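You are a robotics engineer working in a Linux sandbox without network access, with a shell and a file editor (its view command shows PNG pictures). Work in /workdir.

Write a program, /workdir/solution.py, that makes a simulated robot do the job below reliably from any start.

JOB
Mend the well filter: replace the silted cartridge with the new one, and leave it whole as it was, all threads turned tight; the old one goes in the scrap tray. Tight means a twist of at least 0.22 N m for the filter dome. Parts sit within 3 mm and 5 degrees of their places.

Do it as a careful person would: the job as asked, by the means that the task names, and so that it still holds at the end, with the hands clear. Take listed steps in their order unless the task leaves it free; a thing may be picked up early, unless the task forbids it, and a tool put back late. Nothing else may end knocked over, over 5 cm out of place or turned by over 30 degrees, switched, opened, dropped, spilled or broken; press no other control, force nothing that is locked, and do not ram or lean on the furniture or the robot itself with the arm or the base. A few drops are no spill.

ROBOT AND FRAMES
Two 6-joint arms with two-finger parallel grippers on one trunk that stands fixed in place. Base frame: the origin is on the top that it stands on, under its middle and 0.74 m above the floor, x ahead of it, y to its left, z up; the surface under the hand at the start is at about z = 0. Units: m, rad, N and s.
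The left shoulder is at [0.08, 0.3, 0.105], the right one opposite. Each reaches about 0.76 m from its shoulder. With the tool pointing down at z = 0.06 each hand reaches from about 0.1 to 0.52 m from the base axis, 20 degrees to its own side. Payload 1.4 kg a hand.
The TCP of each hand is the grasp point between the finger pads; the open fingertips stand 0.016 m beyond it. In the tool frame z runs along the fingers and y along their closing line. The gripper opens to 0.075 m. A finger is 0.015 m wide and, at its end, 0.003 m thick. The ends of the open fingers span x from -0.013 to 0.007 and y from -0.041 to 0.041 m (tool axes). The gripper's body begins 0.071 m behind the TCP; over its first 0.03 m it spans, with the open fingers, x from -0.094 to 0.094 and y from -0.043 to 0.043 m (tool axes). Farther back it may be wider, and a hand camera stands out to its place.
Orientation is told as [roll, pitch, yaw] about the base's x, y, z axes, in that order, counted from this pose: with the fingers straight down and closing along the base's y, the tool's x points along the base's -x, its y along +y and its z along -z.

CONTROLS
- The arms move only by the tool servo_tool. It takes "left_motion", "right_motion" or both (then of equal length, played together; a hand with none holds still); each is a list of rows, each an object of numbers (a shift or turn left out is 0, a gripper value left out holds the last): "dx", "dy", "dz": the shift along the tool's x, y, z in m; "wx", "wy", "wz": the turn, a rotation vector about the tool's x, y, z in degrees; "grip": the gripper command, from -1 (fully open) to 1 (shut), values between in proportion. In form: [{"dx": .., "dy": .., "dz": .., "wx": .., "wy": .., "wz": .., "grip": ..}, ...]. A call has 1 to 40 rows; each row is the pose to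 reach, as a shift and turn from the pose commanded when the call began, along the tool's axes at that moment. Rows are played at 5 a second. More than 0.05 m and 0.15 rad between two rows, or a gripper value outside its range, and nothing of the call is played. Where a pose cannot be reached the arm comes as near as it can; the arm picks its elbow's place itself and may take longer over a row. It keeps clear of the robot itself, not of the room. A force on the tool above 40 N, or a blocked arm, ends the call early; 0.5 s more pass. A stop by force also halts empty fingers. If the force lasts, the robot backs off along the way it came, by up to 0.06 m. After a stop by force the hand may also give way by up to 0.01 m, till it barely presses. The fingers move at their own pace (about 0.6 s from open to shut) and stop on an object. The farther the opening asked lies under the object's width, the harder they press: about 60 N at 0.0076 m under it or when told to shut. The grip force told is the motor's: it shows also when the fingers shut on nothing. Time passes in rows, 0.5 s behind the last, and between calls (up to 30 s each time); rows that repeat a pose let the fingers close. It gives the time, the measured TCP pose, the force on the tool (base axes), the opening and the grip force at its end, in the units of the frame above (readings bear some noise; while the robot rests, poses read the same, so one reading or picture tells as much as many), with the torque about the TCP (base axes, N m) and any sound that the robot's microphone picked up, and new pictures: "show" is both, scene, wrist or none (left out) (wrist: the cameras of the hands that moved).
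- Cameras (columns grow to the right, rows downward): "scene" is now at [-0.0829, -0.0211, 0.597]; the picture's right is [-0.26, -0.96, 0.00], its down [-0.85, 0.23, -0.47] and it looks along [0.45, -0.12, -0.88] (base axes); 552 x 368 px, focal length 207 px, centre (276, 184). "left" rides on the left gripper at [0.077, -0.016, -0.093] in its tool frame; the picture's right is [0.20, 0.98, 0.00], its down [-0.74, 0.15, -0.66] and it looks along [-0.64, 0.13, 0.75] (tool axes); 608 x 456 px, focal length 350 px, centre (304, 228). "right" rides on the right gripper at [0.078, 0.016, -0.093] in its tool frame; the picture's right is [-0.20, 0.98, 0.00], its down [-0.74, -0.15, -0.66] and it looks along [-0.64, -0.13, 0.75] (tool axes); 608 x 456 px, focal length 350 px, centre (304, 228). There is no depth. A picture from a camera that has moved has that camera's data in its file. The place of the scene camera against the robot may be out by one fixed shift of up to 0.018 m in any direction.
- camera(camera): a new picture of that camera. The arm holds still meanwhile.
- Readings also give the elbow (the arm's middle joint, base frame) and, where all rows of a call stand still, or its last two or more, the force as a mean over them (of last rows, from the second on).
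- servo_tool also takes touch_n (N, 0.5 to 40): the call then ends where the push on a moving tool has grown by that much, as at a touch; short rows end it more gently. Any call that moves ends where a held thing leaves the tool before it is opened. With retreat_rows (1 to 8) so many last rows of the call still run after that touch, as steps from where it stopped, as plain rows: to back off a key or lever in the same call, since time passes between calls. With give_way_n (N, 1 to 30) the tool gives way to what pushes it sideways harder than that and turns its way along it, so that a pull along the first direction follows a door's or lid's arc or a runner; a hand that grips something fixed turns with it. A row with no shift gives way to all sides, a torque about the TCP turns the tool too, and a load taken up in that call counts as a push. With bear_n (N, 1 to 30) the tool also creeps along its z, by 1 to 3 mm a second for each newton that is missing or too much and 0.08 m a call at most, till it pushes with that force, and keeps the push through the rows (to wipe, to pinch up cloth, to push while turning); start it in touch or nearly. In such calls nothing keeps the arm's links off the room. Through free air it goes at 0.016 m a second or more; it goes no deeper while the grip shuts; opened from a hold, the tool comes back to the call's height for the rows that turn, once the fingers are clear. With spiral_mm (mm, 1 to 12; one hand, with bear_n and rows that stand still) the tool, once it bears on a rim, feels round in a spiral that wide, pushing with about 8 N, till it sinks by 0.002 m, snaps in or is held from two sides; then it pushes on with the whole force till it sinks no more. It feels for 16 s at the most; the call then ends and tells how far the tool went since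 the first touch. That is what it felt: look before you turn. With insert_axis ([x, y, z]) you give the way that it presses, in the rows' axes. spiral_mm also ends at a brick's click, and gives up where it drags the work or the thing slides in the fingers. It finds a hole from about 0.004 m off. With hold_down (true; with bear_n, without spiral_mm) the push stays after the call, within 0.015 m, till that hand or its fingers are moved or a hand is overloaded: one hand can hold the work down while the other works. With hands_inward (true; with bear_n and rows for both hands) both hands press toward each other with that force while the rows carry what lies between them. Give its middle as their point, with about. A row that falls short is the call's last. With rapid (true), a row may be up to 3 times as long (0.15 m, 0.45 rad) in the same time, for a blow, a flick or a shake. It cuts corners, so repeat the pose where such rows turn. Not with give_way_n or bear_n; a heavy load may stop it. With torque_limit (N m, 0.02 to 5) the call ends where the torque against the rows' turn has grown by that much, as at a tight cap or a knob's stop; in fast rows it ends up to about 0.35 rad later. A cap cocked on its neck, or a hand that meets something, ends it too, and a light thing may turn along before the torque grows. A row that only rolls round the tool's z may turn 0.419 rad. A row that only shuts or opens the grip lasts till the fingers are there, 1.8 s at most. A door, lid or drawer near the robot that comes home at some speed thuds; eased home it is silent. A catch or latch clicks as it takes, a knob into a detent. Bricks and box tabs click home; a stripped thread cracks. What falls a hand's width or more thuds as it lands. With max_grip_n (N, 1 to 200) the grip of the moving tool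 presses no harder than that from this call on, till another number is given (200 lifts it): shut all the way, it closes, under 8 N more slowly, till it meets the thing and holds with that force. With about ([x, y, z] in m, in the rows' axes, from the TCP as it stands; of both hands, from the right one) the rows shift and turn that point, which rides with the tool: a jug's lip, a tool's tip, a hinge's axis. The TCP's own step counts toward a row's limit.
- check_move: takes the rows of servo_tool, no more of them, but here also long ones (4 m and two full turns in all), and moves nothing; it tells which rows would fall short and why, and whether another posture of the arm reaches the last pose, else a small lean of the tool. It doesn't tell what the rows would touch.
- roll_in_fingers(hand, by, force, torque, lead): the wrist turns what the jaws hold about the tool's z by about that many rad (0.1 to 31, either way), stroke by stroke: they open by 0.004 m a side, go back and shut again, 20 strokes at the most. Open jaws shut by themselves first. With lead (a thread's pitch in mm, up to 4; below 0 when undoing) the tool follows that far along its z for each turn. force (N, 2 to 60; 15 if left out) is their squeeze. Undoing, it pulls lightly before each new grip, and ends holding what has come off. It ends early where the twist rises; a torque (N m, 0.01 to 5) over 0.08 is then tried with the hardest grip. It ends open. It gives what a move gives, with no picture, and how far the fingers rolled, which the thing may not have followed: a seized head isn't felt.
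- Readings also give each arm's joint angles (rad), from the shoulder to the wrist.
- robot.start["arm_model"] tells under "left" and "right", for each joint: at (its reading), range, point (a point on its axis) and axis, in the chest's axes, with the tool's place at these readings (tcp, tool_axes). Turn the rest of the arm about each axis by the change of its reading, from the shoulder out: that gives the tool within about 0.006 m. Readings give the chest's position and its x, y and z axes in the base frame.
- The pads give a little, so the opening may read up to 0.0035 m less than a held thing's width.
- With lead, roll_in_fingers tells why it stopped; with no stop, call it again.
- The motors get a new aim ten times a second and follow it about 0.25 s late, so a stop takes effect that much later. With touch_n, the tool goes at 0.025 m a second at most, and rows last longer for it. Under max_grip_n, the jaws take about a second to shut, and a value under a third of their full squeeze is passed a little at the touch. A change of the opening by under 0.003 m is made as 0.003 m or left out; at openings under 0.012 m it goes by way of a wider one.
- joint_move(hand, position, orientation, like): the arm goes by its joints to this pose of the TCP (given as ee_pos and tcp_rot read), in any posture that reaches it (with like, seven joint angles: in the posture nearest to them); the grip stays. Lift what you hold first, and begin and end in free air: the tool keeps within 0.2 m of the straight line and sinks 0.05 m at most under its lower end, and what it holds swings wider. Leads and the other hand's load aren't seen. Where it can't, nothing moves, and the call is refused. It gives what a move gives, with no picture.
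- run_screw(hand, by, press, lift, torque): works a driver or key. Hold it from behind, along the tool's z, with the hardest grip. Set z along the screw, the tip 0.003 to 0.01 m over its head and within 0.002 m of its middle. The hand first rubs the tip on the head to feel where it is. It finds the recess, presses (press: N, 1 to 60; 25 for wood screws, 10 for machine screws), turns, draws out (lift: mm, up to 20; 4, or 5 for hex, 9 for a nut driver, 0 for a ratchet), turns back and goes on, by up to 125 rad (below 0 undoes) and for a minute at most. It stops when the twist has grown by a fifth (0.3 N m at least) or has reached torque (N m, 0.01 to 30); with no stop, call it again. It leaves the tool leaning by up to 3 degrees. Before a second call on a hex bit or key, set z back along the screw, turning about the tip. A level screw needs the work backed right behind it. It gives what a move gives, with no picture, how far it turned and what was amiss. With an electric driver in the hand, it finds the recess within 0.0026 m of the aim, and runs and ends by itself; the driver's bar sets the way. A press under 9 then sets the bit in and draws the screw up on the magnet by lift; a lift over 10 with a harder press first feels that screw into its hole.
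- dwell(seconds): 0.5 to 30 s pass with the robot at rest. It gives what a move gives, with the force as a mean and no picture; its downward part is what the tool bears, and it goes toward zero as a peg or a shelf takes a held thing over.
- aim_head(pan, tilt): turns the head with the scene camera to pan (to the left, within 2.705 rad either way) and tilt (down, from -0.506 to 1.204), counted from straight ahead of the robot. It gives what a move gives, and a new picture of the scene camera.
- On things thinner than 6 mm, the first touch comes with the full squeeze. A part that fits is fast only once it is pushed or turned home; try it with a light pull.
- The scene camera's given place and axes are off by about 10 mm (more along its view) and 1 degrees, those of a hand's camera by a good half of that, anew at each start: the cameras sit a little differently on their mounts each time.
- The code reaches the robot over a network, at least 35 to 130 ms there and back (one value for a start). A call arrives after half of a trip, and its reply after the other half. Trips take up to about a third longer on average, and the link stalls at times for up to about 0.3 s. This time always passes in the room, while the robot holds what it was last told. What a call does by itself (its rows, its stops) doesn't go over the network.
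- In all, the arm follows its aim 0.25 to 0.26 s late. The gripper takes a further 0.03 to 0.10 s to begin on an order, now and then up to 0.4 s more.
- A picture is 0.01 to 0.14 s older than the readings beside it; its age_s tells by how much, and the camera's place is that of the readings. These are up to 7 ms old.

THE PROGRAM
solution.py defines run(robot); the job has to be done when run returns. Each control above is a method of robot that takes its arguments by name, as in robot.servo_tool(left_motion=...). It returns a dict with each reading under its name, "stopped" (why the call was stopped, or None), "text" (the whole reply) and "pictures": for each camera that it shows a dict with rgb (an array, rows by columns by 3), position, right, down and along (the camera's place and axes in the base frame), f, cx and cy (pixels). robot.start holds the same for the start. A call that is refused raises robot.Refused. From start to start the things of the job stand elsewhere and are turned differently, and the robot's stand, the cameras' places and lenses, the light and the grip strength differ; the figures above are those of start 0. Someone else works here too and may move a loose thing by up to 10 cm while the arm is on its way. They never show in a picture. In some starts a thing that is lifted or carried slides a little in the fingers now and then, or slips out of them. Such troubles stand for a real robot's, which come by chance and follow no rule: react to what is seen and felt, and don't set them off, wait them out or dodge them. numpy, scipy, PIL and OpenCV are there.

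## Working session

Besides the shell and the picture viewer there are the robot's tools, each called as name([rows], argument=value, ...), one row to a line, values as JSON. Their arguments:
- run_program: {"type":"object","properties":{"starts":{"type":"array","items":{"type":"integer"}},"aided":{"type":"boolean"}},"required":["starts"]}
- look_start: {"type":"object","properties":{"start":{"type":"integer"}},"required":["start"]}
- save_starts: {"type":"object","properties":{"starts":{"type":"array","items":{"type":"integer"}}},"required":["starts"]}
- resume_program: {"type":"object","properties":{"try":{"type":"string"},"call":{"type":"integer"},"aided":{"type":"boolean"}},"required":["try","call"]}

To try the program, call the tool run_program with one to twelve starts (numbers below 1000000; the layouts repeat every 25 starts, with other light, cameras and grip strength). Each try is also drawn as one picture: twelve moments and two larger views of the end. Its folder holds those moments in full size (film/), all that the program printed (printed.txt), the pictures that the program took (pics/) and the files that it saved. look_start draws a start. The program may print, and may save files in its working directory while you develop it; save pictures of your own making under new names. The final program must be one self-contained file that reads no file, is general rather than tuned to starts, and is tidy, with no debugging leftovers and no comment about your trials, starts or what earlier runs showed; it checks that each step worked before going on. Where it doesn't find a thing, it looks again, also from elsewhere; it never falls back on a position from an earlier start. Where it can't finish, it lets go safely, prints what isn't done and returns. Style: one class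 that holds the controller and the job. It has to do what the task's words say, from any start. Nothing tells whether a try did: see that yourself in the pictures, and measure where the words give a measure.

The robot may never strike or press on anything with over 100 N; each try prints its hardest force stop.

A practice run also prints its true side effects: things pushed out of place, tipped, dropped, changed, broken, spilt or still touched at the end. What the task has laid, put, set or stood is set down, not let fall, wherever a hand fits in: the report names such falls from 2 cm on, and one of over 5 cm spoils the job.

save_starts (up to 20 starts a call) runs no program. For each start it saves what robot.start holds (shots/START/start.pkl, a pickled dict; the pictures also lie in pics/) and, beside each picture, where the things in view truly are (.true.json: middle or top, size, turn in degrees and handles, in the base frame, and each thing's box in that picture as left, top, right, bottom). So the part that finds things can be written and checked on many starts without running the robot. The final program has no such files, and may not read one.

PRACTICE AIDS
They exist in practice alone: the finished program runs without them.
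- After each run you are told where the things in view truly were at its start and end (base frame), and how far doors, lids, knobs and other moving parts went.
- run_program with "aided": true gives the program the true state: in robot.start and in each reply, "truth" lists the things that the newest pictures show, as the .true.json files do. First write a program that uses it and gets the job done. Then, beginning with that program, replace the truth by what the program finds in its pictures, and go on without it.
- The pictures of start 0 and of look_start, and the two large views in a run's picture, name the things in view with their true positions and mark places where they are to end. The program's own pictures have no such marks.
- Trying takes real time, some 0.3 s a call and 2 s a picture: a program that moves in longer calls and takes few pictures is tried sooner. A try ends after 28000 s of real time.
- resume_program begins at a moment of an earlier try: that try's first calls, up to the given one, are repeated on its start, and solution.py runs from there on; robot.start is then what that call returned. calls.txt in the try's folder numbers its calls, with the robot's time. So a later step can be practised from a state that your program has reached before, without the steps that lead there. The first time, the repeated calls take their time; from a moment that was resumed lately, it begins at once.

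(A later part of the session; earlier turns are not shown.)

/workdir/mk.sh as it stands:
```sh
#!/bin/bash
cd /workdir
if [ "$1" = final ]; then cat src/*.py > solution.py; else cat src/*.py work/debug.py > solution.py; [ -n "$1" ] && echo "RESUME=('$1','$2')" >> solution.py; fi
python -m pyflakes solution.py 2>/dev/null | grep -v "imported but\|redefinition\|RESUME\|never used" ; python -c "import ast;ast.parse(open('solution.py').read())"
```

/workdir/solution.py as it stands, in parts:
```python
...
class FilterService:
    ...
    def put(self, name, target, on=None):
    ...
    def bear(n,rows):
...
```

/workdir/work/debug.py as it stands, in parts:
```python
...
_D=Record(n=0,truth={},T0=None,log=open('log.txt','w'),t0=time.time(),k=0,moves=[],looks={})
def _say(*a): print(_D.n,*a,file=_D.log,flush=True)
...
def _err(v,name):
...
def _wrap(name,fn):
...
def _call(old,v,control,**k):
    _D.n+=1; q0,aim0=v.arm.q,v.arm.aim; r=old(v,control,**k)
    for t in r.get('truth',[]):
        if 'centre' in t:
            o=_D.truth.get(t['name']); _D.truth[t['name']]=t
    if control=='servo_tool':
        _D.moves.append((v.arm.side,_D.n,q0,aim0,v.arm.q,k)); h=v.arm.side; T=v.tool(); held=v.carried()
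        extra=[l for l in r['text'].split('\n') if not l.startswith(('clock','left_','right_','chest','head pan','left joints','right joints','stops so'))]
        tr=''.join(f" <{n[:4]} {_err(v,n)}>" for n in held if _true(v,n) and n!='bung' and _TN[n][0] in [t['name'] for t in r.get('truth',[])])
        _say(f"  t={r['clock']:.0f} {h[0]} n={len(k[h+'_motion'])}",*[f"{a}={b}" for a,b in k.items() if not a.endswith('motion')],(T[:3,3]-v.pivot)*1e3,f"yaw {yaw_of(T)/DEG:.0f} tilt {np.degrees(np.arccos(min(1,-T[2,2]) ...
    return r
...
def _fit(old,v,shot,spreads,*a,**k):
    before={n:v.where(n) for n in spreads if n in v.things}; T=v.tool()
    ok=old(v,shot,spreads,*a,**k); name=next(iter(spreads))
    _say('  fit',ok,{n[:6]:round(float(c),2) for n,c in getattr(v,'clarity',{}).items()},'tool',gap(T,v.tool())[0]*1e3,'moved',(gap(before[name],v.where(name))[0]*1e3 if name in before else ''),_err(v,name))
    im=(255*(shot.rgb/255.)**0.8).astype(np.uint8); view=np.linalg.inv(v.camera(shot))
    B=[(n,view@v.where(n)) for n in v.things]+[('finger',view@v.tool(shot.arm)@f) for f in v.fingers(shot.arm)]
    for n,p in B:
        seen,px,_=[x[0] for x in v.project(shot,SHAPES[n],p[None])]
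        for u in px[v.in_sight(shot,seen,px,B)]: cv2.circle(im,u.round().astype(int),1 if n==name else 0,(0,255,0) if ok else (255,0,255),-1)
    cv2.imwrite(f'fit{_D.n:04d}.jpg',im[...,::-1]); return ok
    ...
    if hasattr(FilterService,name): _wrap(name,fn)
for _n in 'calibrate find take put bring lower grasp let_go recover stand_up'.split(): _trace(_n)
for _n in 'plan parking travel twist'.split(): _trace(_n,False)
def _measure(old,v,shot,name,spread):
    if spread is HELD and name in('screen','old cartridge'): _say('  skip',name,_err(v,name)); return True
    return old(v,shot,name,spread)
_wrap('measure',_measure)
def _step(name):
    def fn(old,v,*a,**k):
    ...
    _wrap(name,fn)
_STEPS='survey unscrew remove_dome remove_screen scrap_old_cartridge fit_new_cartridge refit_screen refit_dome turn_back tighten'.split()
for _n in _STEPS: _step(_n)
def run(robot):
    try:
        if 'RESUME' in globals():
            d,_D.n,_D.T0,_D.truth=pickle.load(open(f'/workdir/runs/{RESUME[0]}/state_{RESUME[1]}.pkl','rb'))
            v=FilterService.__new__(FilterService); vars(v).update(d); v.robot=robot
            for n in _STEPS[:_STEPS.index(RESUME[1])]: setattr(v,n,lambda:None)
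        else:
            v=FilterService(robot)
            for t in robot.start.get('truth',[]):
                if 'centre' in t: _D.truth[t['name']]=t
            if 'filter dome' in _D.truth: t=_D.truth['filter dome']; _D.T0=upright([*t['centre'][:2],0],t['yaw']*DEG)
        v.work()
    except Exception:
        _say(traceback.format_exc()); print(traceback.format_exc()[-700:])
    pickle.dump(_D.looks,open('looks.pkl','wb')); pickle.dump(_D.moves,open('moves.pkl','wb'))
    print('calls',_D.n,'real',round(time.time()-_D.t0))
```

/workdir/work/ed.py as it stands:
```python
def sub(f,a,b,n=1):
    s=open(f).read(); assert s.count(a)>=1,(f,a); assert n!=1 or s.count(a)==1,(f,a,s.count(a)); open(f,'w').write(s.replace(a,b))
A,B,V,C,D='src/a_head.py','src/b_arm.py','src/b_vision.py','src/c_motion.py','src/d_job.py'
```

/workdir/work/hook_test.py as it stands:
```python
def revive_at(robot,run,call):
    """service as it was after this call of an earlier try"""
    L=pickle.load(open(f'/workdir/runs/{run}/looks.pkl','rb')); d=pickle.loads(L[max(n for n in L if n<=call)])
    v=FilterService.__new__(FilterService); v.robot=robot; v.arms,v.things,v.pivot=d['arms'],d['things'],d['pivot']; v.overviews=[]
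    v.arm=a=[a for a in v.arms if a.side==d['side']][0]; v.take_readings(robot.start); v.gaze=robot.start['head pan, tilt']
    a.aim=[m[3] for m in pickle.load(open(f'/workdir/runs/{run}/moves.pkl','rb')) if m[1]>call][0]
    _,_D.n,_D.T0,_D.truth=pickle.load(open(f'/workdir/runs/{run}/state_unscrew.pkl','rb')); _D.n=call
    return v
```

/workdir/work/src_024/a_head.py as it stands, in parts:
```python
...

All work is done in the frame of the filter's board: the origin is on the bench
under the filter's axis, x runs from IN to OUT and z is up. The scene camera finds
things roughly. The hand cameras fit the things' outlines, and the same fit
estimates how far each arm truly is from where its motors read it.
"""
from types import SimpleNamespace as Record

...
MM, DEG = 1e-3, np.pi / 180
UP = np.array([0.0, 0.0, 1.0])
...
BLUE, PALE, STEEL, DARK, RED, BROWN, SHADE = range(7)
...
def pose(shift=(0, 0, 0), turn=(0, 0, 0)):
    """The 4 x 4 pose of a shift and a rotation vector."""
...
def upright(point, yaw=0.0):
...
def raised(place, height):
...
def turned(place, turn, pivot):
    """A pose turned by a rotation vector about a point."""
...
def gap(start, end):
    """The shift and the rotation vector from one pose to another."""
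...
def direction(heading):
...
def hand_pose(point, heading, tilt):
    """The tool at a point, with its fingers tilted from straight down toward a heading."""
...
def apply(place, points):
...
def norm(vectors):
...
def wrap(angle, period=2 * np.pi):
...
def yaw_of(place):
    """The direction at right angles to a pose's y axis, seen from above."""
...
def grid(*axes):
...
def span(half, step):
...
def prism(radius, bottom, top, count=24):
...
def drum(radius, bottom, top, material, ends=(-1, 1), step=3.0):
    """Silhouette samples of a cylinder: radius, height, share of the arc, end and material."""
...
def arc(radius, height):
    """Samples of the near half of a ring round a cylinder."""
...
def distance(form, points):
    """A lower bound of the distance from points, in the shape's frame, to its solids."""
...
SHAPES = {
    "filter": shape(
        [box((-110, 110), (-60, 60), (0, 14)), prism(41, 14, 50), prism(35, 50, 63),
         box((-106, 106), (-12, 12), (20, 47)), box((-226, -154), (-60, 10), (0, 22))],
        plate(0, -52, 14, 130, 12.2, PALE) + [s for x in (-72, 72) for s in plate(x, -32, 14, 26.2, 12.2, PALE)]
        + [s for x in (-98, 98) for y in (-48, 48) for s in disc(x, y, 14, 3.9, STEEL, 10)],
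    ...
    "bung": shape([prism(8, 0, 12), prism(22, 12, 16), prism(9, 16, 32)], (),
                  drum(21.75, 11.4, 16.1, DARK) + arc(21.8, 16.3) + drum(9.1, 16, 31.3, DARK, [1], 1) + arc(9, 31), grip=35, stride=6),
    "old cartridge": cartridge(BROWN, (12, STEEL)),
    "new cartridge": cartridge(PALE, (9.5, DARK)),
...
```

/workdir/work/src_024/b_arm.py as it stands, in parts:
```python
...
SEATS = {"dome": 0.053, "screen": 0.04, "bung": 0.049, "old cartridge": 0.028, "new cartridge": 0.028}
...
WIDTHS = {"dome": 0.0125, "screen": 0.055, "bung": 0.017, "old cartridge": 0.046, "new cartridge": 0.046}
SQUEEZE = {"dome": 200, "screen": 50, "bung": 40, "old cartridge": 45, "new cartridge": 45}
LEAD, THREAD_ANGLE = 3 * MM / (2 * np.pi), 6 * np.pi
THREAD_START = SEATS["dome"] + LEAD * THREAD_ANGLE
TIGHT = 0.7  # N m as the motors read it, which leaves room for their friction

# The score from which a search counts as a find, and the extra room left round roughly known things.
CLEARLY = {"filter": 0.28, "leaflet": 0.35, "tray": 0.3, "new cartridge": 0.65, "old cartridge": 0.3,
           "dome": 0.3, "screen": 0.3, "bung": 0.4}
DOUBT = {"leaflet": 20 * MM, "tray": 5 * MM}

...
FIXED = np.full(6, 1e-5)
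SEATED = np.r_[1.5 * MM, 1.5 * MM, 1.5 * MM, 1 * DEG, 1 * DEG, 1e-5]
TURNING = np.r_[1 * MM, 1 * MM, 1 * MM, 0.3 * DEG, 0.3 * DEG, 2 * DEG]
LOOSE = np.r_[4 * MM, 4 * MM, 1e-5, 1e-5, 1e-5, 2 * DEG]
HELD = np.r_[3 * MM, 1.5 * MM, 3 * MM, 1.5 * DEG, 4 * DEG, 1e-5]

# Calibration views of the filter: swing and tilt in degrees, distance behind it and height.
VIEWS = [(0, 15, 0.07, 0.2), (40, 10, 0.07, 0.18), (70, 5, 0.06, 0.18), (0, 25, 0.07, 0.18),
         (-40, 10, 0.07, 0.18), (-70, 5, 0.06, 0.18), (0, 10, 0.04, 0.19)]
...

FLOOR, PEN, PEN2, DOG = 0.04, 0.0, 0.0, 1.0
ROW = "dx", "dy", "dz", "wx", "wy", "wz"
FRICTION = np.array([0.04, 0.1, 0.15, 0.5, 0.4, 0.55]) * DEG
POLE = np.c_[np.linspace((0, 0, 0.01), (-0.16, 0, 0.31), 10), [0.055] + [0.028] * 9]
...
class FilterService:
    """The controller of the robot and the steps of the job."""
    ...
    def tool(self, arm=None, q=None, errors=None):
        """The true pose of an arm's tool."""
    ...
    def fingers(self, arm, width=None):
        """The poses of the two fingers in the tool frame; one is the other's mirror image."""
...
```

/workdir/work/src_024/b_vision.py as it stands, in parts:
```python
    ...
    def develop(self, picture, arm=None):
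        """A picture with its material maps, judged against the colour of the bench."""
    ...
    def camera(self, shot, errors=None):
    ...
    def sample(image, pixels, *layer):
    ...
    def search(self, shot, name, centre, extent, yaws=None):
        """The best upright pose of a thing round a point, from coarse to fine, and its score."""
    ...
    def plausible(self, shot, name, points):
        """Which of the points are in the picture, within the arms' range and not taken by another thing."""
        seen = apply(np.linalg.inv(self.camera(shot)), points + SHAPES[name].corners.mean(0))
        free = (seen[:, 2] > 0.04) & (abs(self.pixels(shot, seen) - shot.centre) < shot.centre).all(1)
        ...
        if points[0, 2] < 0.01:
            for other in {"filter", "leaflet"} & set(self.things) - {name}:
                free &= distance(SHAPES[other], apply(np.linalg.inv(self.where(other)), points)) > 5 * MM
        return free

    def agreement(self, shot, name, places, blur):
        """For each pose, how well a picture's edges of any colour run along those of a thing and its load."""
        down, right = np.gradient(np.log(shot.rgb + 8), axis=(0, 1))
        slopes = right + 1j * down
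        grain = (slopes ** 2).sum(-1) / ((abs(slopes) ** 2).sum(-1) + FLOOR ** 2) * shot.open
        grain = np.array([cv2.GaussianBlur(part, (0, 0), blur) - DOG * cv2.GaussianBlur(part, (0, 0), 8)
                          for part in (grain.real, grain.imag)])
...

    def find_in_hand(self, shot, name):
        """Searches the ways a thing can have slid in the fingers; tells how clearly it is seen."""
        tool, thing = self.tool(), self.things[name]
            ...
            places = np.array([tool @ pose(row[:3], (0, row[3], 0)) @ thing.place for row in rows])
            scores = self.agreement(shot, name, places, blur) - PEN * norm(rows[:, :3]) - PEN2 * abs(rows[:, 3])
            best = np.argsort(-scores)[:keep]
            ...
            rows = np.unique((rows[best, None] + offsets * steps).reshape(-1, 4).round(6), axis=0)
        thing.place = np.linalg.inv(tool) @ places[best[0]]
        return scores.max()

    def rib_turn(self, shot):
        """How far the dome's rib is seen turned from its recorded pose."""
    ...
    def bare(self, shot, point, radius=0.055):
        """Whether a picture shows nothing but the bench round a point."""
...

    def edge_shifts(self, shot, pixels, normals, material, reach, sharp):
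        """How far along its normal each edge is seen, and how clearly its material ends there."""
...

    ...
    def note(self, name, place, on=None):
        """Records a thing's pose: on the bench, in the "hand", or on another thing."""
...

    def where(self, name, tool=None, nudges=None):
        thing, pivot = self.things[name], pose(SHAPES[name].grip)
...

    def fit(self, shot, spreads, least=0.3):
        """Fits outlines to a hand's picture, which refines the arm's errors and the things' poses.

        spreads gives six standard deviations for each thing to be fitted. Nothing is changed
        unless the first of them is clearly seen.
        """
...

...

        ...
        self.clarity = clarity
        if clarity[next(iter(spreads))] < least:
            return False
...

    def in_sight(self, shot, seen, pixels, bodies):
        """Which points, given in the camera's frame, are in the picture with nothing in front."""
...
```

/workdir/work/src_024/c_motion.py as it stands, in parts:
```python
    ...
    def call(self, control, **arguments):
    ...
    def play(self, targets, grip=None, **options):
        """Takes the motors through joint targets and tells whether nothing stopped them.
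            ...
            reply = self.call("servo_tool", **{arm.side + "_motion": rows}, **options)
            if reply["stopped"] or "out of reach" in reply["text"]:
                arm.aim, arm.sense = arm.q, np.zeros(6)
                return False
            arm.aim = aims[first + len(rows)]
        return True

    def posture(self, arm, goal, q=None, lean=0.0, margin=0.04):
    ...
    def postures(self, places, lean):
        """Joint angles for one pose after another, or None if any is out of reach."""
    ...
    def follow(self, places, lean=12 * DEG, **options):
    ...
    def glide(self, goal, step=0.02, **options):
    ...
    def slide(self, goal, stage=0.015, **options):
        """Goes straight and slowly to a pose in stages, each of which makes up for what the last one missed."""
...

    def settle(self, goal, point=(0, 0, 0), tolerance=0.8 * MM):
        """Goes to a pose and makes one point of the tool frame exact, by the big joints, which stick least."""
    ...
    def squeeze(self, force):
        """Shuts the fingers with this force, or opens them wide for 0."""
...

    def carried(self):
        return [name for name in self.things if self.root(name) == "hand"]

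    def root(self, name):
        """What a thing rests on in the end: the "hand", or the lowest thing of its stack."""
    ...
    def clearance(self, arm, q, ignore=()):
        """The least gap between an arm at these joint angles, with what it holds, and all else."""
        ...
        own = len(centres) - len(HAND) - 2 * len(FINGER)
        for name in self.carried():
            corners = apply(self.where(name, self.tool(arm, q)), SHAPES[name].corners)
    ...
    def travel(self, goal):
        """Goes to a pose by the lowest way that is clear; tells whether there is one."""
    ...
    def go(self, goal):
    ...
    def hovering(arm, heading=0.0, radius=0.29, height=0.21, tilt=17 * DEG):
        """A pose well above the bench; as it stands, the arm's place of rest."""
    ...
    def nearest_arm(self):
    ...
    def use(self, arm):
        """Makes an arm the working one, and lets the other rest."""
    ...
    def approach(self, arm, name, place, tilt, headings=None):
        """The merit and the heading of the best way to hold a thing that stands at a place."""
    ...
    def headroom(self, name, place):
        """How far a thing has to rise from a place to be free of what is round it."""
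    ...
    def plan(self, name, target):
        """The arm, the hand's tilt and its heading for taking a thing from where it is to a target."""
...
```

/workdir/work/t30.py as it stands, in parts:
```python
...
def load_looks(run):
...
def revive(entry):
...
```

View /workdir/work/a.png

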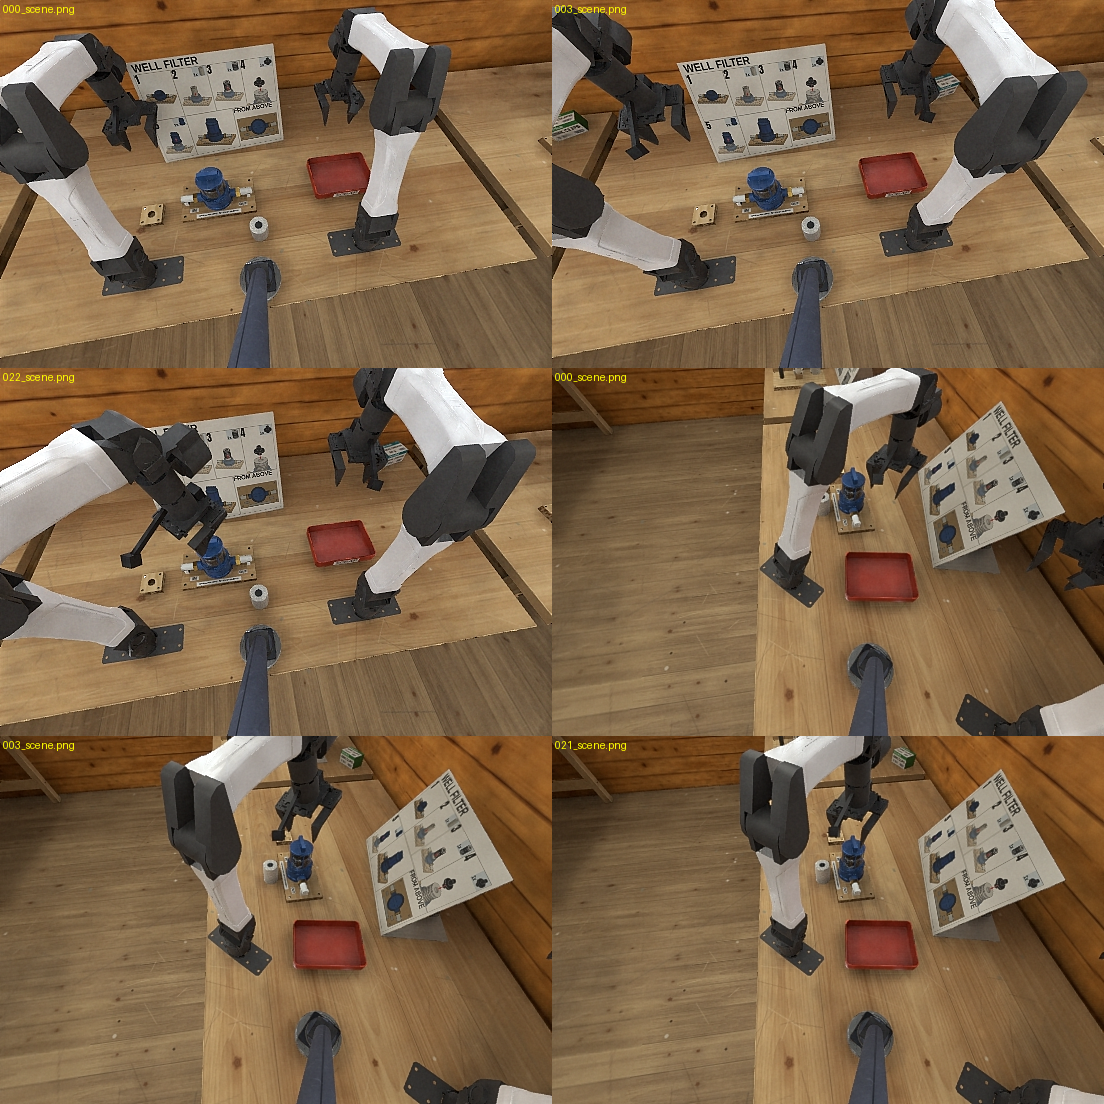

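```bash
cd /workdir && cat > work/e1.py <<'EOF'
exec(open('work/ed.py').read())
# ---- head
sub(A,'''All work is done in the frame of the filter's board: the origin is on the bench
under the filter's axis, x runs from IN to OUT and z is up. The scene camera finds
things roughly. The hand cameras fit the things' outlines, and the same fit
estimates how far each arm truly is from where its motors read it.''',
'''The dome is unscrewed and set aside, and so is the screen with its bung. The silted
cartridge goes into the scrap tray, the new one takes its seat, and screen and dome
go back on. The scene camera finds things roughly. The hand cameras fit the things'
outlines, and the same fit estimates how far each arm truly is from where its motors
read it. Poses are 4 x 4 matrices in the base frame; a thing's origin is its foot.''')
sub(A,'''                  drum(21.75, 11.4, 16.1, DARK) + arc(21.8, 16.3) + drum(9.1, 16, 31.3, DARK, [1], 1) + arc(9, 31), grip=35, stride=6),''',
'''                  drum(21.75, 11.4, 16.1, DARK) + arc(21.8, 16.3) + drum(9.1, 16, 31.3, DARK, [1], 1) + arc(9, 31),
                  grip=35, stride=6),''')
# ---- arm
sub(B,'''
FLOOR, PEN, PEN2, DOG = 0.04, 0.0, 0.0, 1.0
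''','''
''')
sub(B,'TIGHT = 0.7 ','TIGHT = 0.9 ')
sub(B,'''HELD = np.r_[3 * MM, 1.5 * MM, 3 * MM, 1.5 * DEG, 4 * DEG, 1e-5]
''','''ROUGH = np.r_[12 * MM, 12 * MM, 1e-5, 1e-5, 1e-5, 4 * DEG]
''')
sub(B,'''DOUBT = {''','''FAINT = {"screen": 0.15, "bung": 0.2}
DOUBT = {''')
sub(B,'''# The score from which a search counts as a find, and the extra room left round roughly known things.''',
'''# The score from which a search counts as a find, the clarity that will do for a fit where edges
# are faint, and the extra room left round roughly known things.''')
# ---- vision
sub(V,'FLOOR ** 2','0.04 ** 2'); sub(V,'- DOG * cv2','- cv2')
sub(V,'''            scores = self.agreement(shot, name, places, blur) - PEN * norm(rows[:, :3]) - PEN2 * abs(rows[:, 3])''',
'''            scores = self.agreement(shot, name, places, blur) - abs(rows) @ [3, 3, 1, 0.15]''')
sub(V,'''        """Searches the ways a thing can have slid in the fingers; tells how clearly it is seen."""''',
'''        """Searches the ways a thing can have slid and pitched in the fingers, small changes first."""''')
sub(V,'''        thing.place = np.linalg.inv(tool) @ places[best[0]]
        return scores.max()''','''        if scores.max() > 0.08:
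            thing.place = np.linalg.inv(tool) @ places[best[0]]
        return scores.max()''')
sub(V,'''            for other in {"filter", "leaflet"} & set(self.things) - {name}:
                free &= distance(SHAPES[other], apply(np.linalg.inv(self.where(other)), points)) > 5 * MM''',
'''            for other in set(self.things) - {name, "tray"}:
                if self.things[other].on is None:
                    free &= distance(SHAPES[other], apply(np.linalg.inv(self.where(other)), points)) > 5 * MM''')
sub(V,'''    def edge_shifts(''','''    def over_tray(self, shot, name):
        """Whether a picture shows nothing but the tray under and round the held thing."""
        view, radius = np.linalg.inv(self.camera(shot)), SHAPES[name].radius / MM + 7
        seen = apply(view @ upright(self.where(name)[:3, 3] * [1, 1, 0]), prism(radius, 0, 35, 36) * MM)
        pixels = self.pixels(shot, seen)
        wider = view @ self.where(name) @ np.diag([1.2, 1.2, 1.1, 1]) @ pose(-3 * MM * UP)
        shown = self.in_sight(shot, seen, pixels, [(name, wider)]) & (self.sample(shot.open, pixels) > 0)
        return shown.any() and (self.sample(shot.maps[RED], pixels[shown]) > 0.3).mean() > 0.9

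    def edge_shifts(''')
sub(V,'def fit(self, shot, spreads, least=0.3):','def fit(self, shot, spreads, needed):')
sub(V,'''        unless the first of them is clearly seen.''','''        unless the needed ones are clearly seen.''')
sub(V,'''        if clarity[next(iter(spreads))] < least:''','''        if any(clarity[name] < FAINT.get(name, 0.3) for name in needed):''')
s=open(V).read(); open(V,'w').write(s.rstrip('\n')+'\n')
# ---- motion
sub(C,'''            if reply["stopped"] or "out of reach" in reply["text"]:
                arm.aim, arm.sense = arm.q, np.zeros(6)
                return False
            arm.aim = aims[first + len(rows)]
        return True
''','''            stopped = reply["stopped"] or "out of reach" in reply["text"]
            arm.aim, arm.sense = (arm.q, np.zeros(6)) if stopped else (aims[first + len(rows)], arm.sense)
            self.mind_load()
            if stopped:
                return False
        return True

    def load(self):
        """The thing that the fingers hold, or None."""
        return next((name for name, thing in self.things.items() if thing.on == "hand"), None)

    def holds(self, name):
        return abs(self.arm.width - WIDTHS[name]) < 4 * MM

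    def mind_load(self):
        """Breaks off if the load has left the fingers, and records it where it will have landed."""
        name = self.load()
        if name and not self.holds(name):
            place = self.where(name)
            if norm((place[:3, 3] - self.pivot)[:2]) < 0.015:
                self.set_on(name, self.seat(name), "filter")
            else:
                self.set_on(name, raised(place, -place[2, 3]))
            raise RuntimeError(f"the {name} slipped out of the fingers")
''')
sub(C,'''    def settle(self''','''    def bear(self, rows=3, **options):
        """Lets the hand creep straight down till something bears it; returns how far it sank."""
        before = self.tool()
        self.play([self.arm.q] * rows, bear_n=8, insert_axis=(-before[2, :3]).tolist(), **options)
        return before[2, 3] - self.tool()[2, 3]

    def sink(self, goal, stage):
        """Goes down to a pose; tells whether it got there. Friction can feign a touch, so each is tried."""
        for _ in range(8):
            if self.slide(goal, stage, touch_n=10):
                return True
            if self.bear() < 4 * MM:
                break
        return False

    def settle(self''')
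s=open(C).read(); open(C,'w').write(s.rstrip('\n')+'\n')
EOF
python work/e1.py && cat > src/d_job.py <<'EOF'

    # ------------------------------------------------------------ finding things

    def look(self):
        side = self.arm.side
        return self.develop(self.robot.camera(camera=side)["pictures"][side], self.arm)

    def overlook(self, pan=0.0):
        reply = self.call("aim_head", pan=float(self.gaze[0] + pan), tilt=float(self.gaze[1]))
        self.overviews.append(self.develop(reply["pictures"]["scene"]))
        return self.overviews[-1]

    def lookouts(self):
        """Pictures of the bench from one place after another."""
        yield self.overlook()
        if "filter" in self.things:
            toward = self.bearing(self.arm, self.pivot)
            for heading in (0, toward + 40 * DEG, toward - 40 * DEG, toward):
                if self.travel(self.hovering(self.arm, heading, 0.22)):
                    yield self.look()
                    yield self.overlook()
        for pan in (-0.6, 0.6):
            yield self.overlook(pan)

    def pick_out(self, shot, name, centre=(0.3, 0, 0), extent=0.8):
        """Searches a picture for a thing that stands on the bench, and records it if it is clearly there."""
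        yaws = [yaw_of(self.where(name))] if name == "dome" else None
        place, score = self.search(shot, name, centre, extent, yaws)
        if score > CLEARLY[name]:
            self.note(name, place)
        return score > CLEARLY[name]

    def find(self, *names):
        for shot in self.lookouts():
            names = [name for name in names if not self.pick_out(shot, name)]
            if not names:
                return
        raise RuntimeError(f"the {names[0]} is nowhere to be seen")

    def find_leaflet(self):
        """Records the leaflet, which stands in the arms' way, from the picture that shows most of it."""
        finds = [self.search(self.overlook(pan), "leaflet", (0.3, 0, 0), 0.8) for pan in (-0.6, 0.6, 0)]
        for place, score in sorted(finds, key=lambda found: found[1]):
            stands = apply(np.linalg.inv(place), np.array([arm.points[0] for arm in self.arms]))
            if score > CLEARLY["leaflet"] and distance(SHAPES["leaflet"], stands).min() > 0.04:
                self.note("leaflet", place)

    def find_filter(self):
        for shot in self.lookouts():
            dome, top = self.search(shot, "dome", (0.3, 0, SEATS["dome"]), 0.7)
            place, score = self.search(shot, "filter", dome[:3, 3] * [1, 1, 0], 0.02)
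            if min(top, score) > CLEARLY["filter"]:
                self.pivot = place[:3, 3]
                self.note("filter", place)
                return self.note("dome", pose(SEATS["dome"] * UP), "filter")
        raise RuntimeError("the filter is nowhere to be seen")

    def calibrate(self):
        """Learns the working arm's errors from pictures of the filter and of its own fingers."""
        arm, good = self.arm, 0
        for swing, tilt, back, height in VIEWS:
            heading = self.bearing(arm, self.pivot) + swing * DEG
            if not self.travel(hand_pose(self.pivot + height * UP - back * direction(heading), heading, tilt * DEG)):
                continue
            shot = self.look()
            if not good:
                self.fit(shot, {"finger": FIXED}, ["finger"])
                place, score = self.search(shot, "filter", self.pivot, 0.08, [yaw_of(self.where("filter"))])
                if score < 0.15:
                    continue
                arm.errors[9:12] -= place[:3, 3] - self.pivot
            good += self.fit(shot, {"filter": FIXED, **{name: SEATED for name in self.stack("filter")}}, ["filter"])
        if good < 3:
            raise RuntimeError("the hand's camera doesn't make out the filter")
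        arm.calibrated = True

    def measure(self, shot, name, spread):
        """Fits a thing, what rests on it and the filter; tells whether the first two are clearly seen."""
        spreads = {name: spread, **{other: SEATED for other in self.stack(name)}}
        return self.fit(shot, {**spreads, "filter": FIXED}, spreads)

    def spot(self, name):
        """Measures with the hand's camera where a thing stands; tells whether it is there."""
        shot, thing = self.look(), self.things[name]
        if thing.on is None and not self.pick_out(shot, name, thing.place[:3, 3] * [1, 1, 0], 0.15):
            return False
        if not self.measure(shot, name, LOOSE if thing.on is None else SEATED):
            return False
        if name == "dome":
            self.things[name].place = self.things[name].place @ pose(turn=self.rib_turn(shot) * UP)
            self.measure(shot, name, TURNING)
        return True

    # ------------------------------------------------------------ where things go

    def seat(self, name):
        return raised(self.where("filter"), THREAD_START if name == "dome" else SEATS[name])

    def parking(self, name):
        """A bare place near the filter for a part that has come off."""
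        shot = self.overlook()
        for other in ("tray", "new cartridge"):
            if other != name and self.things[other].on is None:
                self.pick_out(shot, other, self.where(other)[:3, 3], 0.15)
        spots = apply(self.where("filter"), grid(span(0.36, 0.02), span(0.14, 0.02), [0]))
        room = np.min([distance(SHAPES[other], apply(np.linalg.inv(self.where(other)), spots + 0.01 * UP))
                       - (0.03 if other != "filter" else 0) for other in self.things
                       if self.things[other].on is None and other != name], 0)
        radii = norm((spots - self.arm.points[0])[:, :2])
        merits = room.clip(max=0.085) - 0.12 * norm(spots - self.pivot) - 0.2 * abs(radii - 0.27)
        usable = (room > 0.045) & (radii > 0.2) & (radii < 0.46) & (norm(spots) > 0.13)
        for ease in (8 * MM, 0):
            for spot in spots[usable][np.argsort(-merits[usable])]:
                if (any(self.bare(shot, spot) for shot in self.overviews)
                        and self.approach(self.arm, name, upright(spot), 20 * DEG)[0] > ease):
                    return upright(spot)
        raise RuntimeError(f"there is no room to set the {name} down")

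    def scrap_place(self):
        """The place on the tray's floor, well inside its walls, that is easiest to reach."""
        spots = apply(self.where("tray"), grid(span(0.045, 0.005), span(0.02, 0.005), [4 * MM]))
        radii = np.min([norm(spots - arm.points[0]) for arm in self.arms], 0)
        costs = abs(radii - radii.clip(0.21, 0.42)) + 0.3 * norm(spots - spots.mean(0))
        return upright(spots[costs.argmin()])

    # ------------------------------------------------------------ taking and setting down

    def standoff(self, name, place, heading, tilt):
        """A pose of the hand above and behind a thing's place, from which its camera sees that place."""
        point = apply(place, SHAPES[name].grip[None])[0] - 0.03 * direction(heading)
        return hand_pose(point + (0.045 if name == "dome" else 0.06) * UP, heading, tilt)

    def grasp(self, name, goal):
        """Lowers the open hand round a thing and shuts it; tells whether the thing is held."""
        if self.sink(goal, 0.02) or norm(gap(self.tool(), goal)[0]) < 5 * MM:
            self.settle(goal, tolerance=1.2 * MM)
            self.squeeze(SQUEEZE[name])
            if self.holds(name):
                place = self.where(name)
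                place = place @ pose(turn=(yaw_of(self.tool()) - yaw_of(place)) * UP)
                self.note(name, np.linalg.inv(self.tool()) @ place, "hand")
                return True
            self.squeeze(0)
        return False

    def take(self, name, target):
        """Grasps a thing in a way that suits its target, and lifts it clear."""
        for _ in range(6):
            arm, tilt, heading = self.plan(name, target)
            self.use(arm)
            if not arm.calibrated:
                self.calibrate()
            before = self.where(name)
            self.go(self.standoff(name, before, heading, tilt))
            if not self.spot(name):
                self.find(name)
                continue
            place = self.where(name)
            turn = wrap(yaw_of(place) - heading, np.pi) if name == "dome" else 0
            if norm(gap(before, place)[0]) > 0.02 or abs(turn) > 15 * DEG:
                continue
            goal = hand_pose(apply(place, SHAPES[name].grip[None])[0], heading + turn, tilt)
            self.glide(raised(goal, 0.04))
            if self.grasp(name, goal):
                self.slide(raised(self.tool(), self.headroom(name, place)), 0.012)
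                return
            self.glide(raised(goal, 0.045))
        raise RuntimeError(f"the {name} couldn't be grasped")

    def setting(self, name, target, heading):
        """The pose of the hand in which the held thing stands upright on a target."""
        return upright(target[:3, 3], heading) @ np.linalg.inv(self.things[name].place)

    def height(self, name, target):
        return self.where(name)[2, 3] - target[2, 3]

    def bring(self, name, target):
        """Carries the held thing to just above a target; returns the hand's heading and picture there."""
        self.find_in_hand(self.look(), name)
        held = self.things[name]
        self.note(name, target)
        heading = self.approach(self.arm, name, target, -np.arcsin(held.place[0, 2]))[1]
        self.things[name] = held
        if heading is None:
            raise RuntimeError(f"the {name} can't be brought to its place")
        self.go(raised(self.setting(name, target, heading), self.headroom(name, target)))
        shot = self.look()
        self.find_in_hand(shot, name)
        return heading, shot

    def lower(self, name, target, heading):
        """Lowers the held thing toward a target till something bears it."""
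        goal = self.setting(name, target, heading)
        self.settle(raised(goal, self.headroom(name, target) - 5 * MM), self.things[name].place[:3, 3])
        if self.sink(goal, 0.012):
            self.bear(5)

    def let_go(self, name, target, on=None):
        """Opens the hand, draws it back and sees that the thing stands on its target."""
        self.set_on(name, upright(target[:3, 3], yaw_of(self.where(name))), on)
        self.squeeze(0)
        self.slide(raised(self.tool(), 0.04), 0.02)
        self.glide(pose(0.02 * UP - 0.03 * direction(yaw_of(self.tool()))) @ self.tool())
        if not self.spot(name) or (on == "filter" and norm(gap(self.where(name), target)[0]) > 3.5 * MM):
            raise RuntimeError(f"the {name} isn't where it was set down")

    def park(self, name, target):
        self.lower(name, target, self.bring(name, target)[0])
        if self.height(name, target) > 0.02:
            self.slide(raised(self.tool(), 0.02))
            raise RuntimeError(f"something lies where the {name} was to stand")
        self.let_go(name, target)

    def scrap(self, name, target):
        for _ in range(4):
            heading, shot = self.bring(name, target)
            if self.over_tray(shot, name):
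                self.lower(name, target, heading)
                if self.height(name, target) < 0.02:
                    return self.let_go(name, target, "tray")
                self.slide(raised(self.tool(), 0.015))
                shot = self.look()
            if not self.measure(shot, "tray", ROUGH):
                self.go(self.hovering(self.arm))
                self.find("tray")
            target = self.scrap_place()
        raise RuntimeError(f"the {name} doesn't go into the tray")

    def insert(self, name, target):
        """Sets the held part into its seat; where it catches on a rim, it feels round for the way in."""
        heading = self.bring(name, target)[0]
        for _ in range(3):
            self.lower(name, target, heading)
            if self.height(name, target) > 2.5 * MM:
                self.bear(spiral_mm=7)
            if self.height(name, target) < 2.5 * MM:
                if name == "dome":
                    self.point_dome()
                return self.let_go(name, target, "filter")
            self.slide(raised(self.tool(), self.headroom(name, target) - self.height(name, target)), 0.012)
            self.find_in_hand(self.look(), name)
        raise RuntimeError(f"the {name} doesn't go into its seat")

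    def move(self, name, put, destination):
        """Takes a thing and puts it at its destination; after a mishap, it begins anew."""
        for tries_left in range(4, -1, -1):
            try:
                target = destination()
                self.take(name, target)
                return put(name, target)
            except RuntimeError as trouble:
                if not tries_left:
                    raise
                print(f"Trying again, because {trouble}.")
            self.free_hand()
            if not self.spot(name):
                self.find(name)

    def free_hand(self):
        """Sets down what the hand still holds, and draws it back."""
        name = self.load()
        if name:
            self.park(name, self.parking(name))
        else:
            self.squeeze(0)
            self.glide(raised(self.tool(), 0.03), lean=25 * DEG)

    # ------------------------------------------------------------ the thread

    def rib_pose(self, heading, rise=0.0):
        return hand_pose(self.pivot + (self.where("dome")[2, 3] + SHAPES["dome"].grip[2] + rise) * UP, heading, 0)

    def grip_rib(self, sense):
        """Grips the dome's rib at the start of a stroke; returns the hand's heading."""
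        start = self.bearing(self.arm, self.pivot) - sense * 15 * DEG
        for _ in range(3):
            heading = start + wrap(yaw_of(self.where("dome")) - start, np.pi)
            now = start + wrap(yaw_of(self.tool()) - start)
            headings = np.linspace(now, heading, int(abs(heading - now) / 0.12) + 2)
            self.follow([self.rib_pose(each, 10 * MM) for each in headings])
            if self.spot("dome"):
                heading += wrap(yaw_of(self.where("dome")) - heading, np.pi)
                self.settle(self.rib_pose(heading), tolerance=1.2 * MM)
                self.squeeze(SQUEEZE["dome"])
                if self.holds("dome"):
                    return heading
                self.leave_rib()
        raise RuntimeError("the dome's rib couldn't be gripped")

    def leave_rib(self):
        self.squeeze(0)
        self.glide(raised(self.tool(), 10 * MM))

    def twist(self, heading, angle, step=0.12, pull=0.0, **options):
        """Turns the gripped dome along its thread; returns how far it went."""
        shares = np.linspace(0, angle, int(abs(angle) / step) + 2)[1:]
        self.follow([self.rib_pose(heading + share, share * LEAD + pull) for share in shares], **options)
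        angle = angle / 2 + wrap(yaw_of(self.tool()) - heading - angle / 2)
        height = np.clip(self.where("dome")[2, 3] + angle * LEAD, SEATS["dome"], THREAD_START)
        self.set_on("dome", upright(self.pivot + height * UP, heading + angle), "filter")
        return angle

    def comes_off(self):
        """Tries the gripped dome with a light pull."""
        start = self.tool()
        self.glide(raised(start, 6 * MM), 2 * MM)
        rise = self.tool()[2, 3] - start[2, 3]
        self.glide(start, 2 * MM)
        return rise > 3.5 * MM

    def point_dome(self):
        """Turns the held dome, just above its thread, to point as it did; whole turns then bring it home so."""
        start, heading = raised(self.tool(), 4 * MM), yaw_of(self.tool())
        bearing = self.bearing(self.arm, self.pivot)
        angle = wrap(self.dome_yaw - bearing, np.pi) - wrap(heading - bearing)
        places = [turned(start, share * UP, self.pivot) for share in np.linspace(0, angle, int(abs(angle) / 0.1) + 2)]
        targets = self.postures(places, 2 * DEG)
        if targets is not None and min(self.clearance(self.arm, q, ["filter"]) for q in targets) > 5 * MM:
            self.play(targets)
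            self.bear()

    # ------------------------------------------------------------ the job

    def survey_the_bench(self):
        for self.arm in self.arms:
            self.glide(self.hovering(self.arm), lean=25 * DEG)
            self.arm.rest = self.arm.q
        self.find_leaflet()
        self.find_filter()
        self.arm = self.nearest_arm()
        self.calibrate()
        self.find("tray", "new cartridge")

    def unscrew_the_dome(self):
        bearing, undone = self.bearing(self.arm, self.pivot), 0.0
        self.go(self.rib_pose(bearing, 0.03))
        self.spot("dome")
        self.dome_yaw = yaw_of(self.where("dome"))
        for _ in range(20):
            heading = self.grip_rib(1)
            nearly = undone + bearing - heading > THREAD_ANGLE + 0.3
            angle = max(bearing - heading, 0.1) if nearly else bearing + np.pi / 2 - heading
            undone += self.twist(heading, angle, pull=1.5 * MM, **({"torque_limit": 0.6} if undone > np.pi else {}))
            free = (nearly or self.reply["stopped"]) and self.comes_off()
            self.leave_rib()
            if free:
                return
        raise RuntimeError("the dome doesn't come off its thread")

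    def set_the_dome_aside(self):
        self.move("dome", self.park, lambda: self.parking("dome"))

    def set_the_screen_aside(self):
        self.set_on("screen", self.seat("screen"), "filter")
        self.note("bung", pose(SEATS["bung"] * UP), "screen")
        self.move("screen", self.park, lambda: self.parking("screen"))

    def scrap_the_old_cartridge(self):
        self.set_on("old cartridge", self.seat("old cartridge"), "filter")
        self.move("old cartridge", self.scrap, self.scrap_place)

    def fit_the_new_cartridge(self):
        self.move("new cartridge", self.insert, lambda: self.seat("new cartridge"))

    def refit_the_screen(self):
        self.move("screen", self.insert, lambda: self.seat("screen"))

    def refit_the_dome(self):
        self.move("dome", self.insert, lambda: self.seat("dome"))

    def tighten_the_dome(self):
        self.use(self.nearest_arm())
        bearing, done, tight = self.bearing(self.arm, self.pivot), 0.0, False
        self.go(self.rib_pose(bearing, 0.02))
        for _ in range(20):
            heading = self.grip_rib(-1)
            if not done:
                self.bear(2)
            angle = self.twist(heading, bearing - np.pi / 2 - heading, pull=-1.5 * MM, torque_limit=0.25)
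            if self.reply["stopped"]:
                while not tight and heading + angle > bearing - 105 * DEG:
                    angle += self.twist(heading + angle, -3 * DEG, 1 * DEG)
                    tight = self.reply[self.arm.side + "_moment"][2] > TIGHT
            done -= angle
            self.leave_rib()
            if tight:
                break
        if not tight or done < THREAD_ANGLE - np.pi or not self.spot("dome"):
            raise RuntimeError("the dome doesn't come home tight")

    def work(self):
        steps = [self.survey_the_bench, self.unscrew_the_dome, self.set_the_dome_aside, self.set_the_screen_aside,
                 self.scrap_the_old_cartridge, self.fit_the_new_cartridge, self.refit_the_screen,
                 self.refit_the_dome, self.tighten_the_dome]
        try:
            while steps:
                steps[0]()
                steps.pop(0)
        except (RuntimeError, self.robot.Refused) as trouble:
            print(f"Stopped, because {trouble}. Not done:", ", ".join(s.__name__.replace("_", " ") for s in steps))
        self.withdraw()

    def withdraw(self):
        """Ends with the hand empty and clear; a load with no place to go is set down where it is."""
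        for attempt in (self.free_hand, self.unload, self.free_hand, lambda: self.go(self.hovering(self.arm))):
            with suppress(RuntimeError, self.robot.Refused):
                attempt()

    def unload(self):
        name = self.load()
        if name:
            self.bear(30)
            self.set_on(name, self.where(name))


def run(robot):
    FilterService(robot).work()
EOF
cat > work/e2.py <<'EOF'
exec(open('work/ed.py').read())
sub(A,'from types import','from contextlib import suppress\nfrom types import')
sub(V,'''    def where(self, name''','''    def set_on(self, name, place, on=None):
        """Records that a thing stands at a pose of the base frame, on the bench or on another thing."""
        self.note(name, np.linalg.inv(self.where(on)) @ place if on else place, on)

    def stack(self, name):
        """The things that rest on a thing."""
        above = [other for other, thing in self.things.items() if thing.on == name]
        return above + [upper for other in above for upper in self.stack(other)]

    def where(self, name''')
sub(C,'''    def carried(self):
        return [name for name in self.things if self.root(name) == "hand"]

''','')
sub(C,'for name in self.carried():','for name in self.stack("hand"):')
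G='work/debug.py'
sub(G,'held=v.carried()',"held=v.stack('hand')")
sub(G,'''def _measure(old,v,shot,name,spread):
    if spread is HELD and name in('screen','old cartridge'): _say('  skip',name,_err(v,name)); return True
    return old(v,shot,name,spread)
_wrap('measure',_measure)
''','''def _fih(old,v,shot,name):
    b=v.things[name].place; e0=_err(v,name); s=old(v,shot,name); a=v.things[name].place; g=pose(SHAPES[name].grip)
    _say('  inhand',name,round(float(s),2),'slid',gap(b@g,a@g)[0]*1e3,f"{gap(b,a)[1][1]/DEG:.1f}",'was',e0,'now',_err(v,name)); return s
_wrap('find_in_hand',_fih)
''')
sub(G,"'calibrate find take put bring lower grasp let_go recover stand_up'","'calibrate find take park scrap insert bring lower grasp let_go free_hand stand_up point_dome'")
sub(G,"'plan parking travel twist'","'plan parking travel twist bear over_tray comes_off'")
sub(G,"_STEPS='survey unscrew remove_dome remove_screen scrap_old_cartridge fit_new_cartridge refit_screen refit_dome turn_back tighten'","_STEPS='survey_the_bench unscrew_the_dome set_the_dome_aside set_the_screen_aside scrap_the_old_cartridge fit_the_new_cartridge refit_the_screen refit_the_dome tighten_the_dome'")
sub(G,"if 'filter dome' in _D.truth: t=_D.truth['filter dome']; _D.T0=upright([*t['centre'][:2],0],t['yaw']*DEG)","if 'filter dome' in _D.truth: t=_D.truth['filter dome']; _D.T0=upright([*t['centre'][:2],0],_D.truth.get('wire screen',t)['yaw']*DEG)")
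sub(G,"ok=old(v,shot,spreads,*a,**k); name=next(iter(spreads))","ok=old(v,shot,spreads,*a,**k); name=next(iter(spreads))")
sub(G,'''*[f"{a}={b}" for a,b in k.items() if not a.endswith('motion')]''','''*[f"{a}={b}" for a,b in k.items() if not a.endswith(('motion','axis'))]''')
sub('work/hook_test.py','state_unscrew.pkl','state_unscrew_the_dome.pkl')
EOF
python work/e2.py; ./mk.sh; cat > work/t41.py <<'E'
exec(open('work/t30.py').read())
for run in sorted(glob.glob('runs/024_*'))+sorted(glob.glob('runs/017_*')):
    run=run[5:]; L=load_looks(run)
    for n,e in L.items():
        d=pickle.loads(e[0]); th=d['things'].get('old cartridge')
        if th is None or th.on!='hand': continue
        v,shot,tr,pic=revive(e)
        if norm(v.where('old cartridge')[:2,3]-v.where('tray')[:2,3])>0.1: continue
        v.find_in_hand(shot,'old cartridge'); o=v.over_tray(shot,'old cartridge')
        P0=v.where('tray'); ok=v.measure(shot,'tray',ROUGH); P1=v.where('tray')
        loc=apply(np.linalg.inv(P1),v.where('old cartridge')[None,:3,3])[0]*1e3
        print(run,n,o,ok,round(float(v.clarity['tray']),2),(P1[:2,3]-P0[:2,3])*1e3,round(wrap(yaw_of(P1)-yaw_of(P0),np.pi)/DEG),loc[:2]); break
E
python work/t41.py
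```

```text
024_start25 179 True True 0.74 [3.202 2.215] 2 [-0.374  2.68 ]
024_start27 158 True True 0.6 [-4.111  7.533] -1 [33.922 26.291]
024_start30 155 True True 0.58 [5.605 5.752] -1 [43.143 29.8  ]
024_start31 156 True True 0.78 [-0.045  1.108] -1 [44.951 18.119]
024_start38 153 True True 0.57 [-0.429  9.343] -1 [36.794 33.516]
024_start43 159 True True 0.59 [-4.36  6.72] 0 [37.123 21.1  ]
024_start46 169 True True 0.61 [ 2.598 -8.277] 0 [ 51.255 -11.272]
024_start47 155 True True 0.69 [ 1.02  -8.436] 1 [ 55.081 -20.744]
024_start48 174 True True 0.69 [-2.246  4.792] 0 [ -4.547 -21.58 ]
017_start0 182 True True 0.69 [10.594 -7.411] 1 [6.76  6.242]
017_start1 158 True True 0.72 [1.582 1.172] 0 [ 3.313 -2.566]
017_start10 159 True True 0.76 [-0.278  1.466] -1 [-3.01   1.756]
017_start15 171 True True 0.6 [4.933 3.476] 0 [-0.569  8.222]
017_start7 153 True True 0.76 [0.723 1.854] 0 [ 2.558 -1.704]
```

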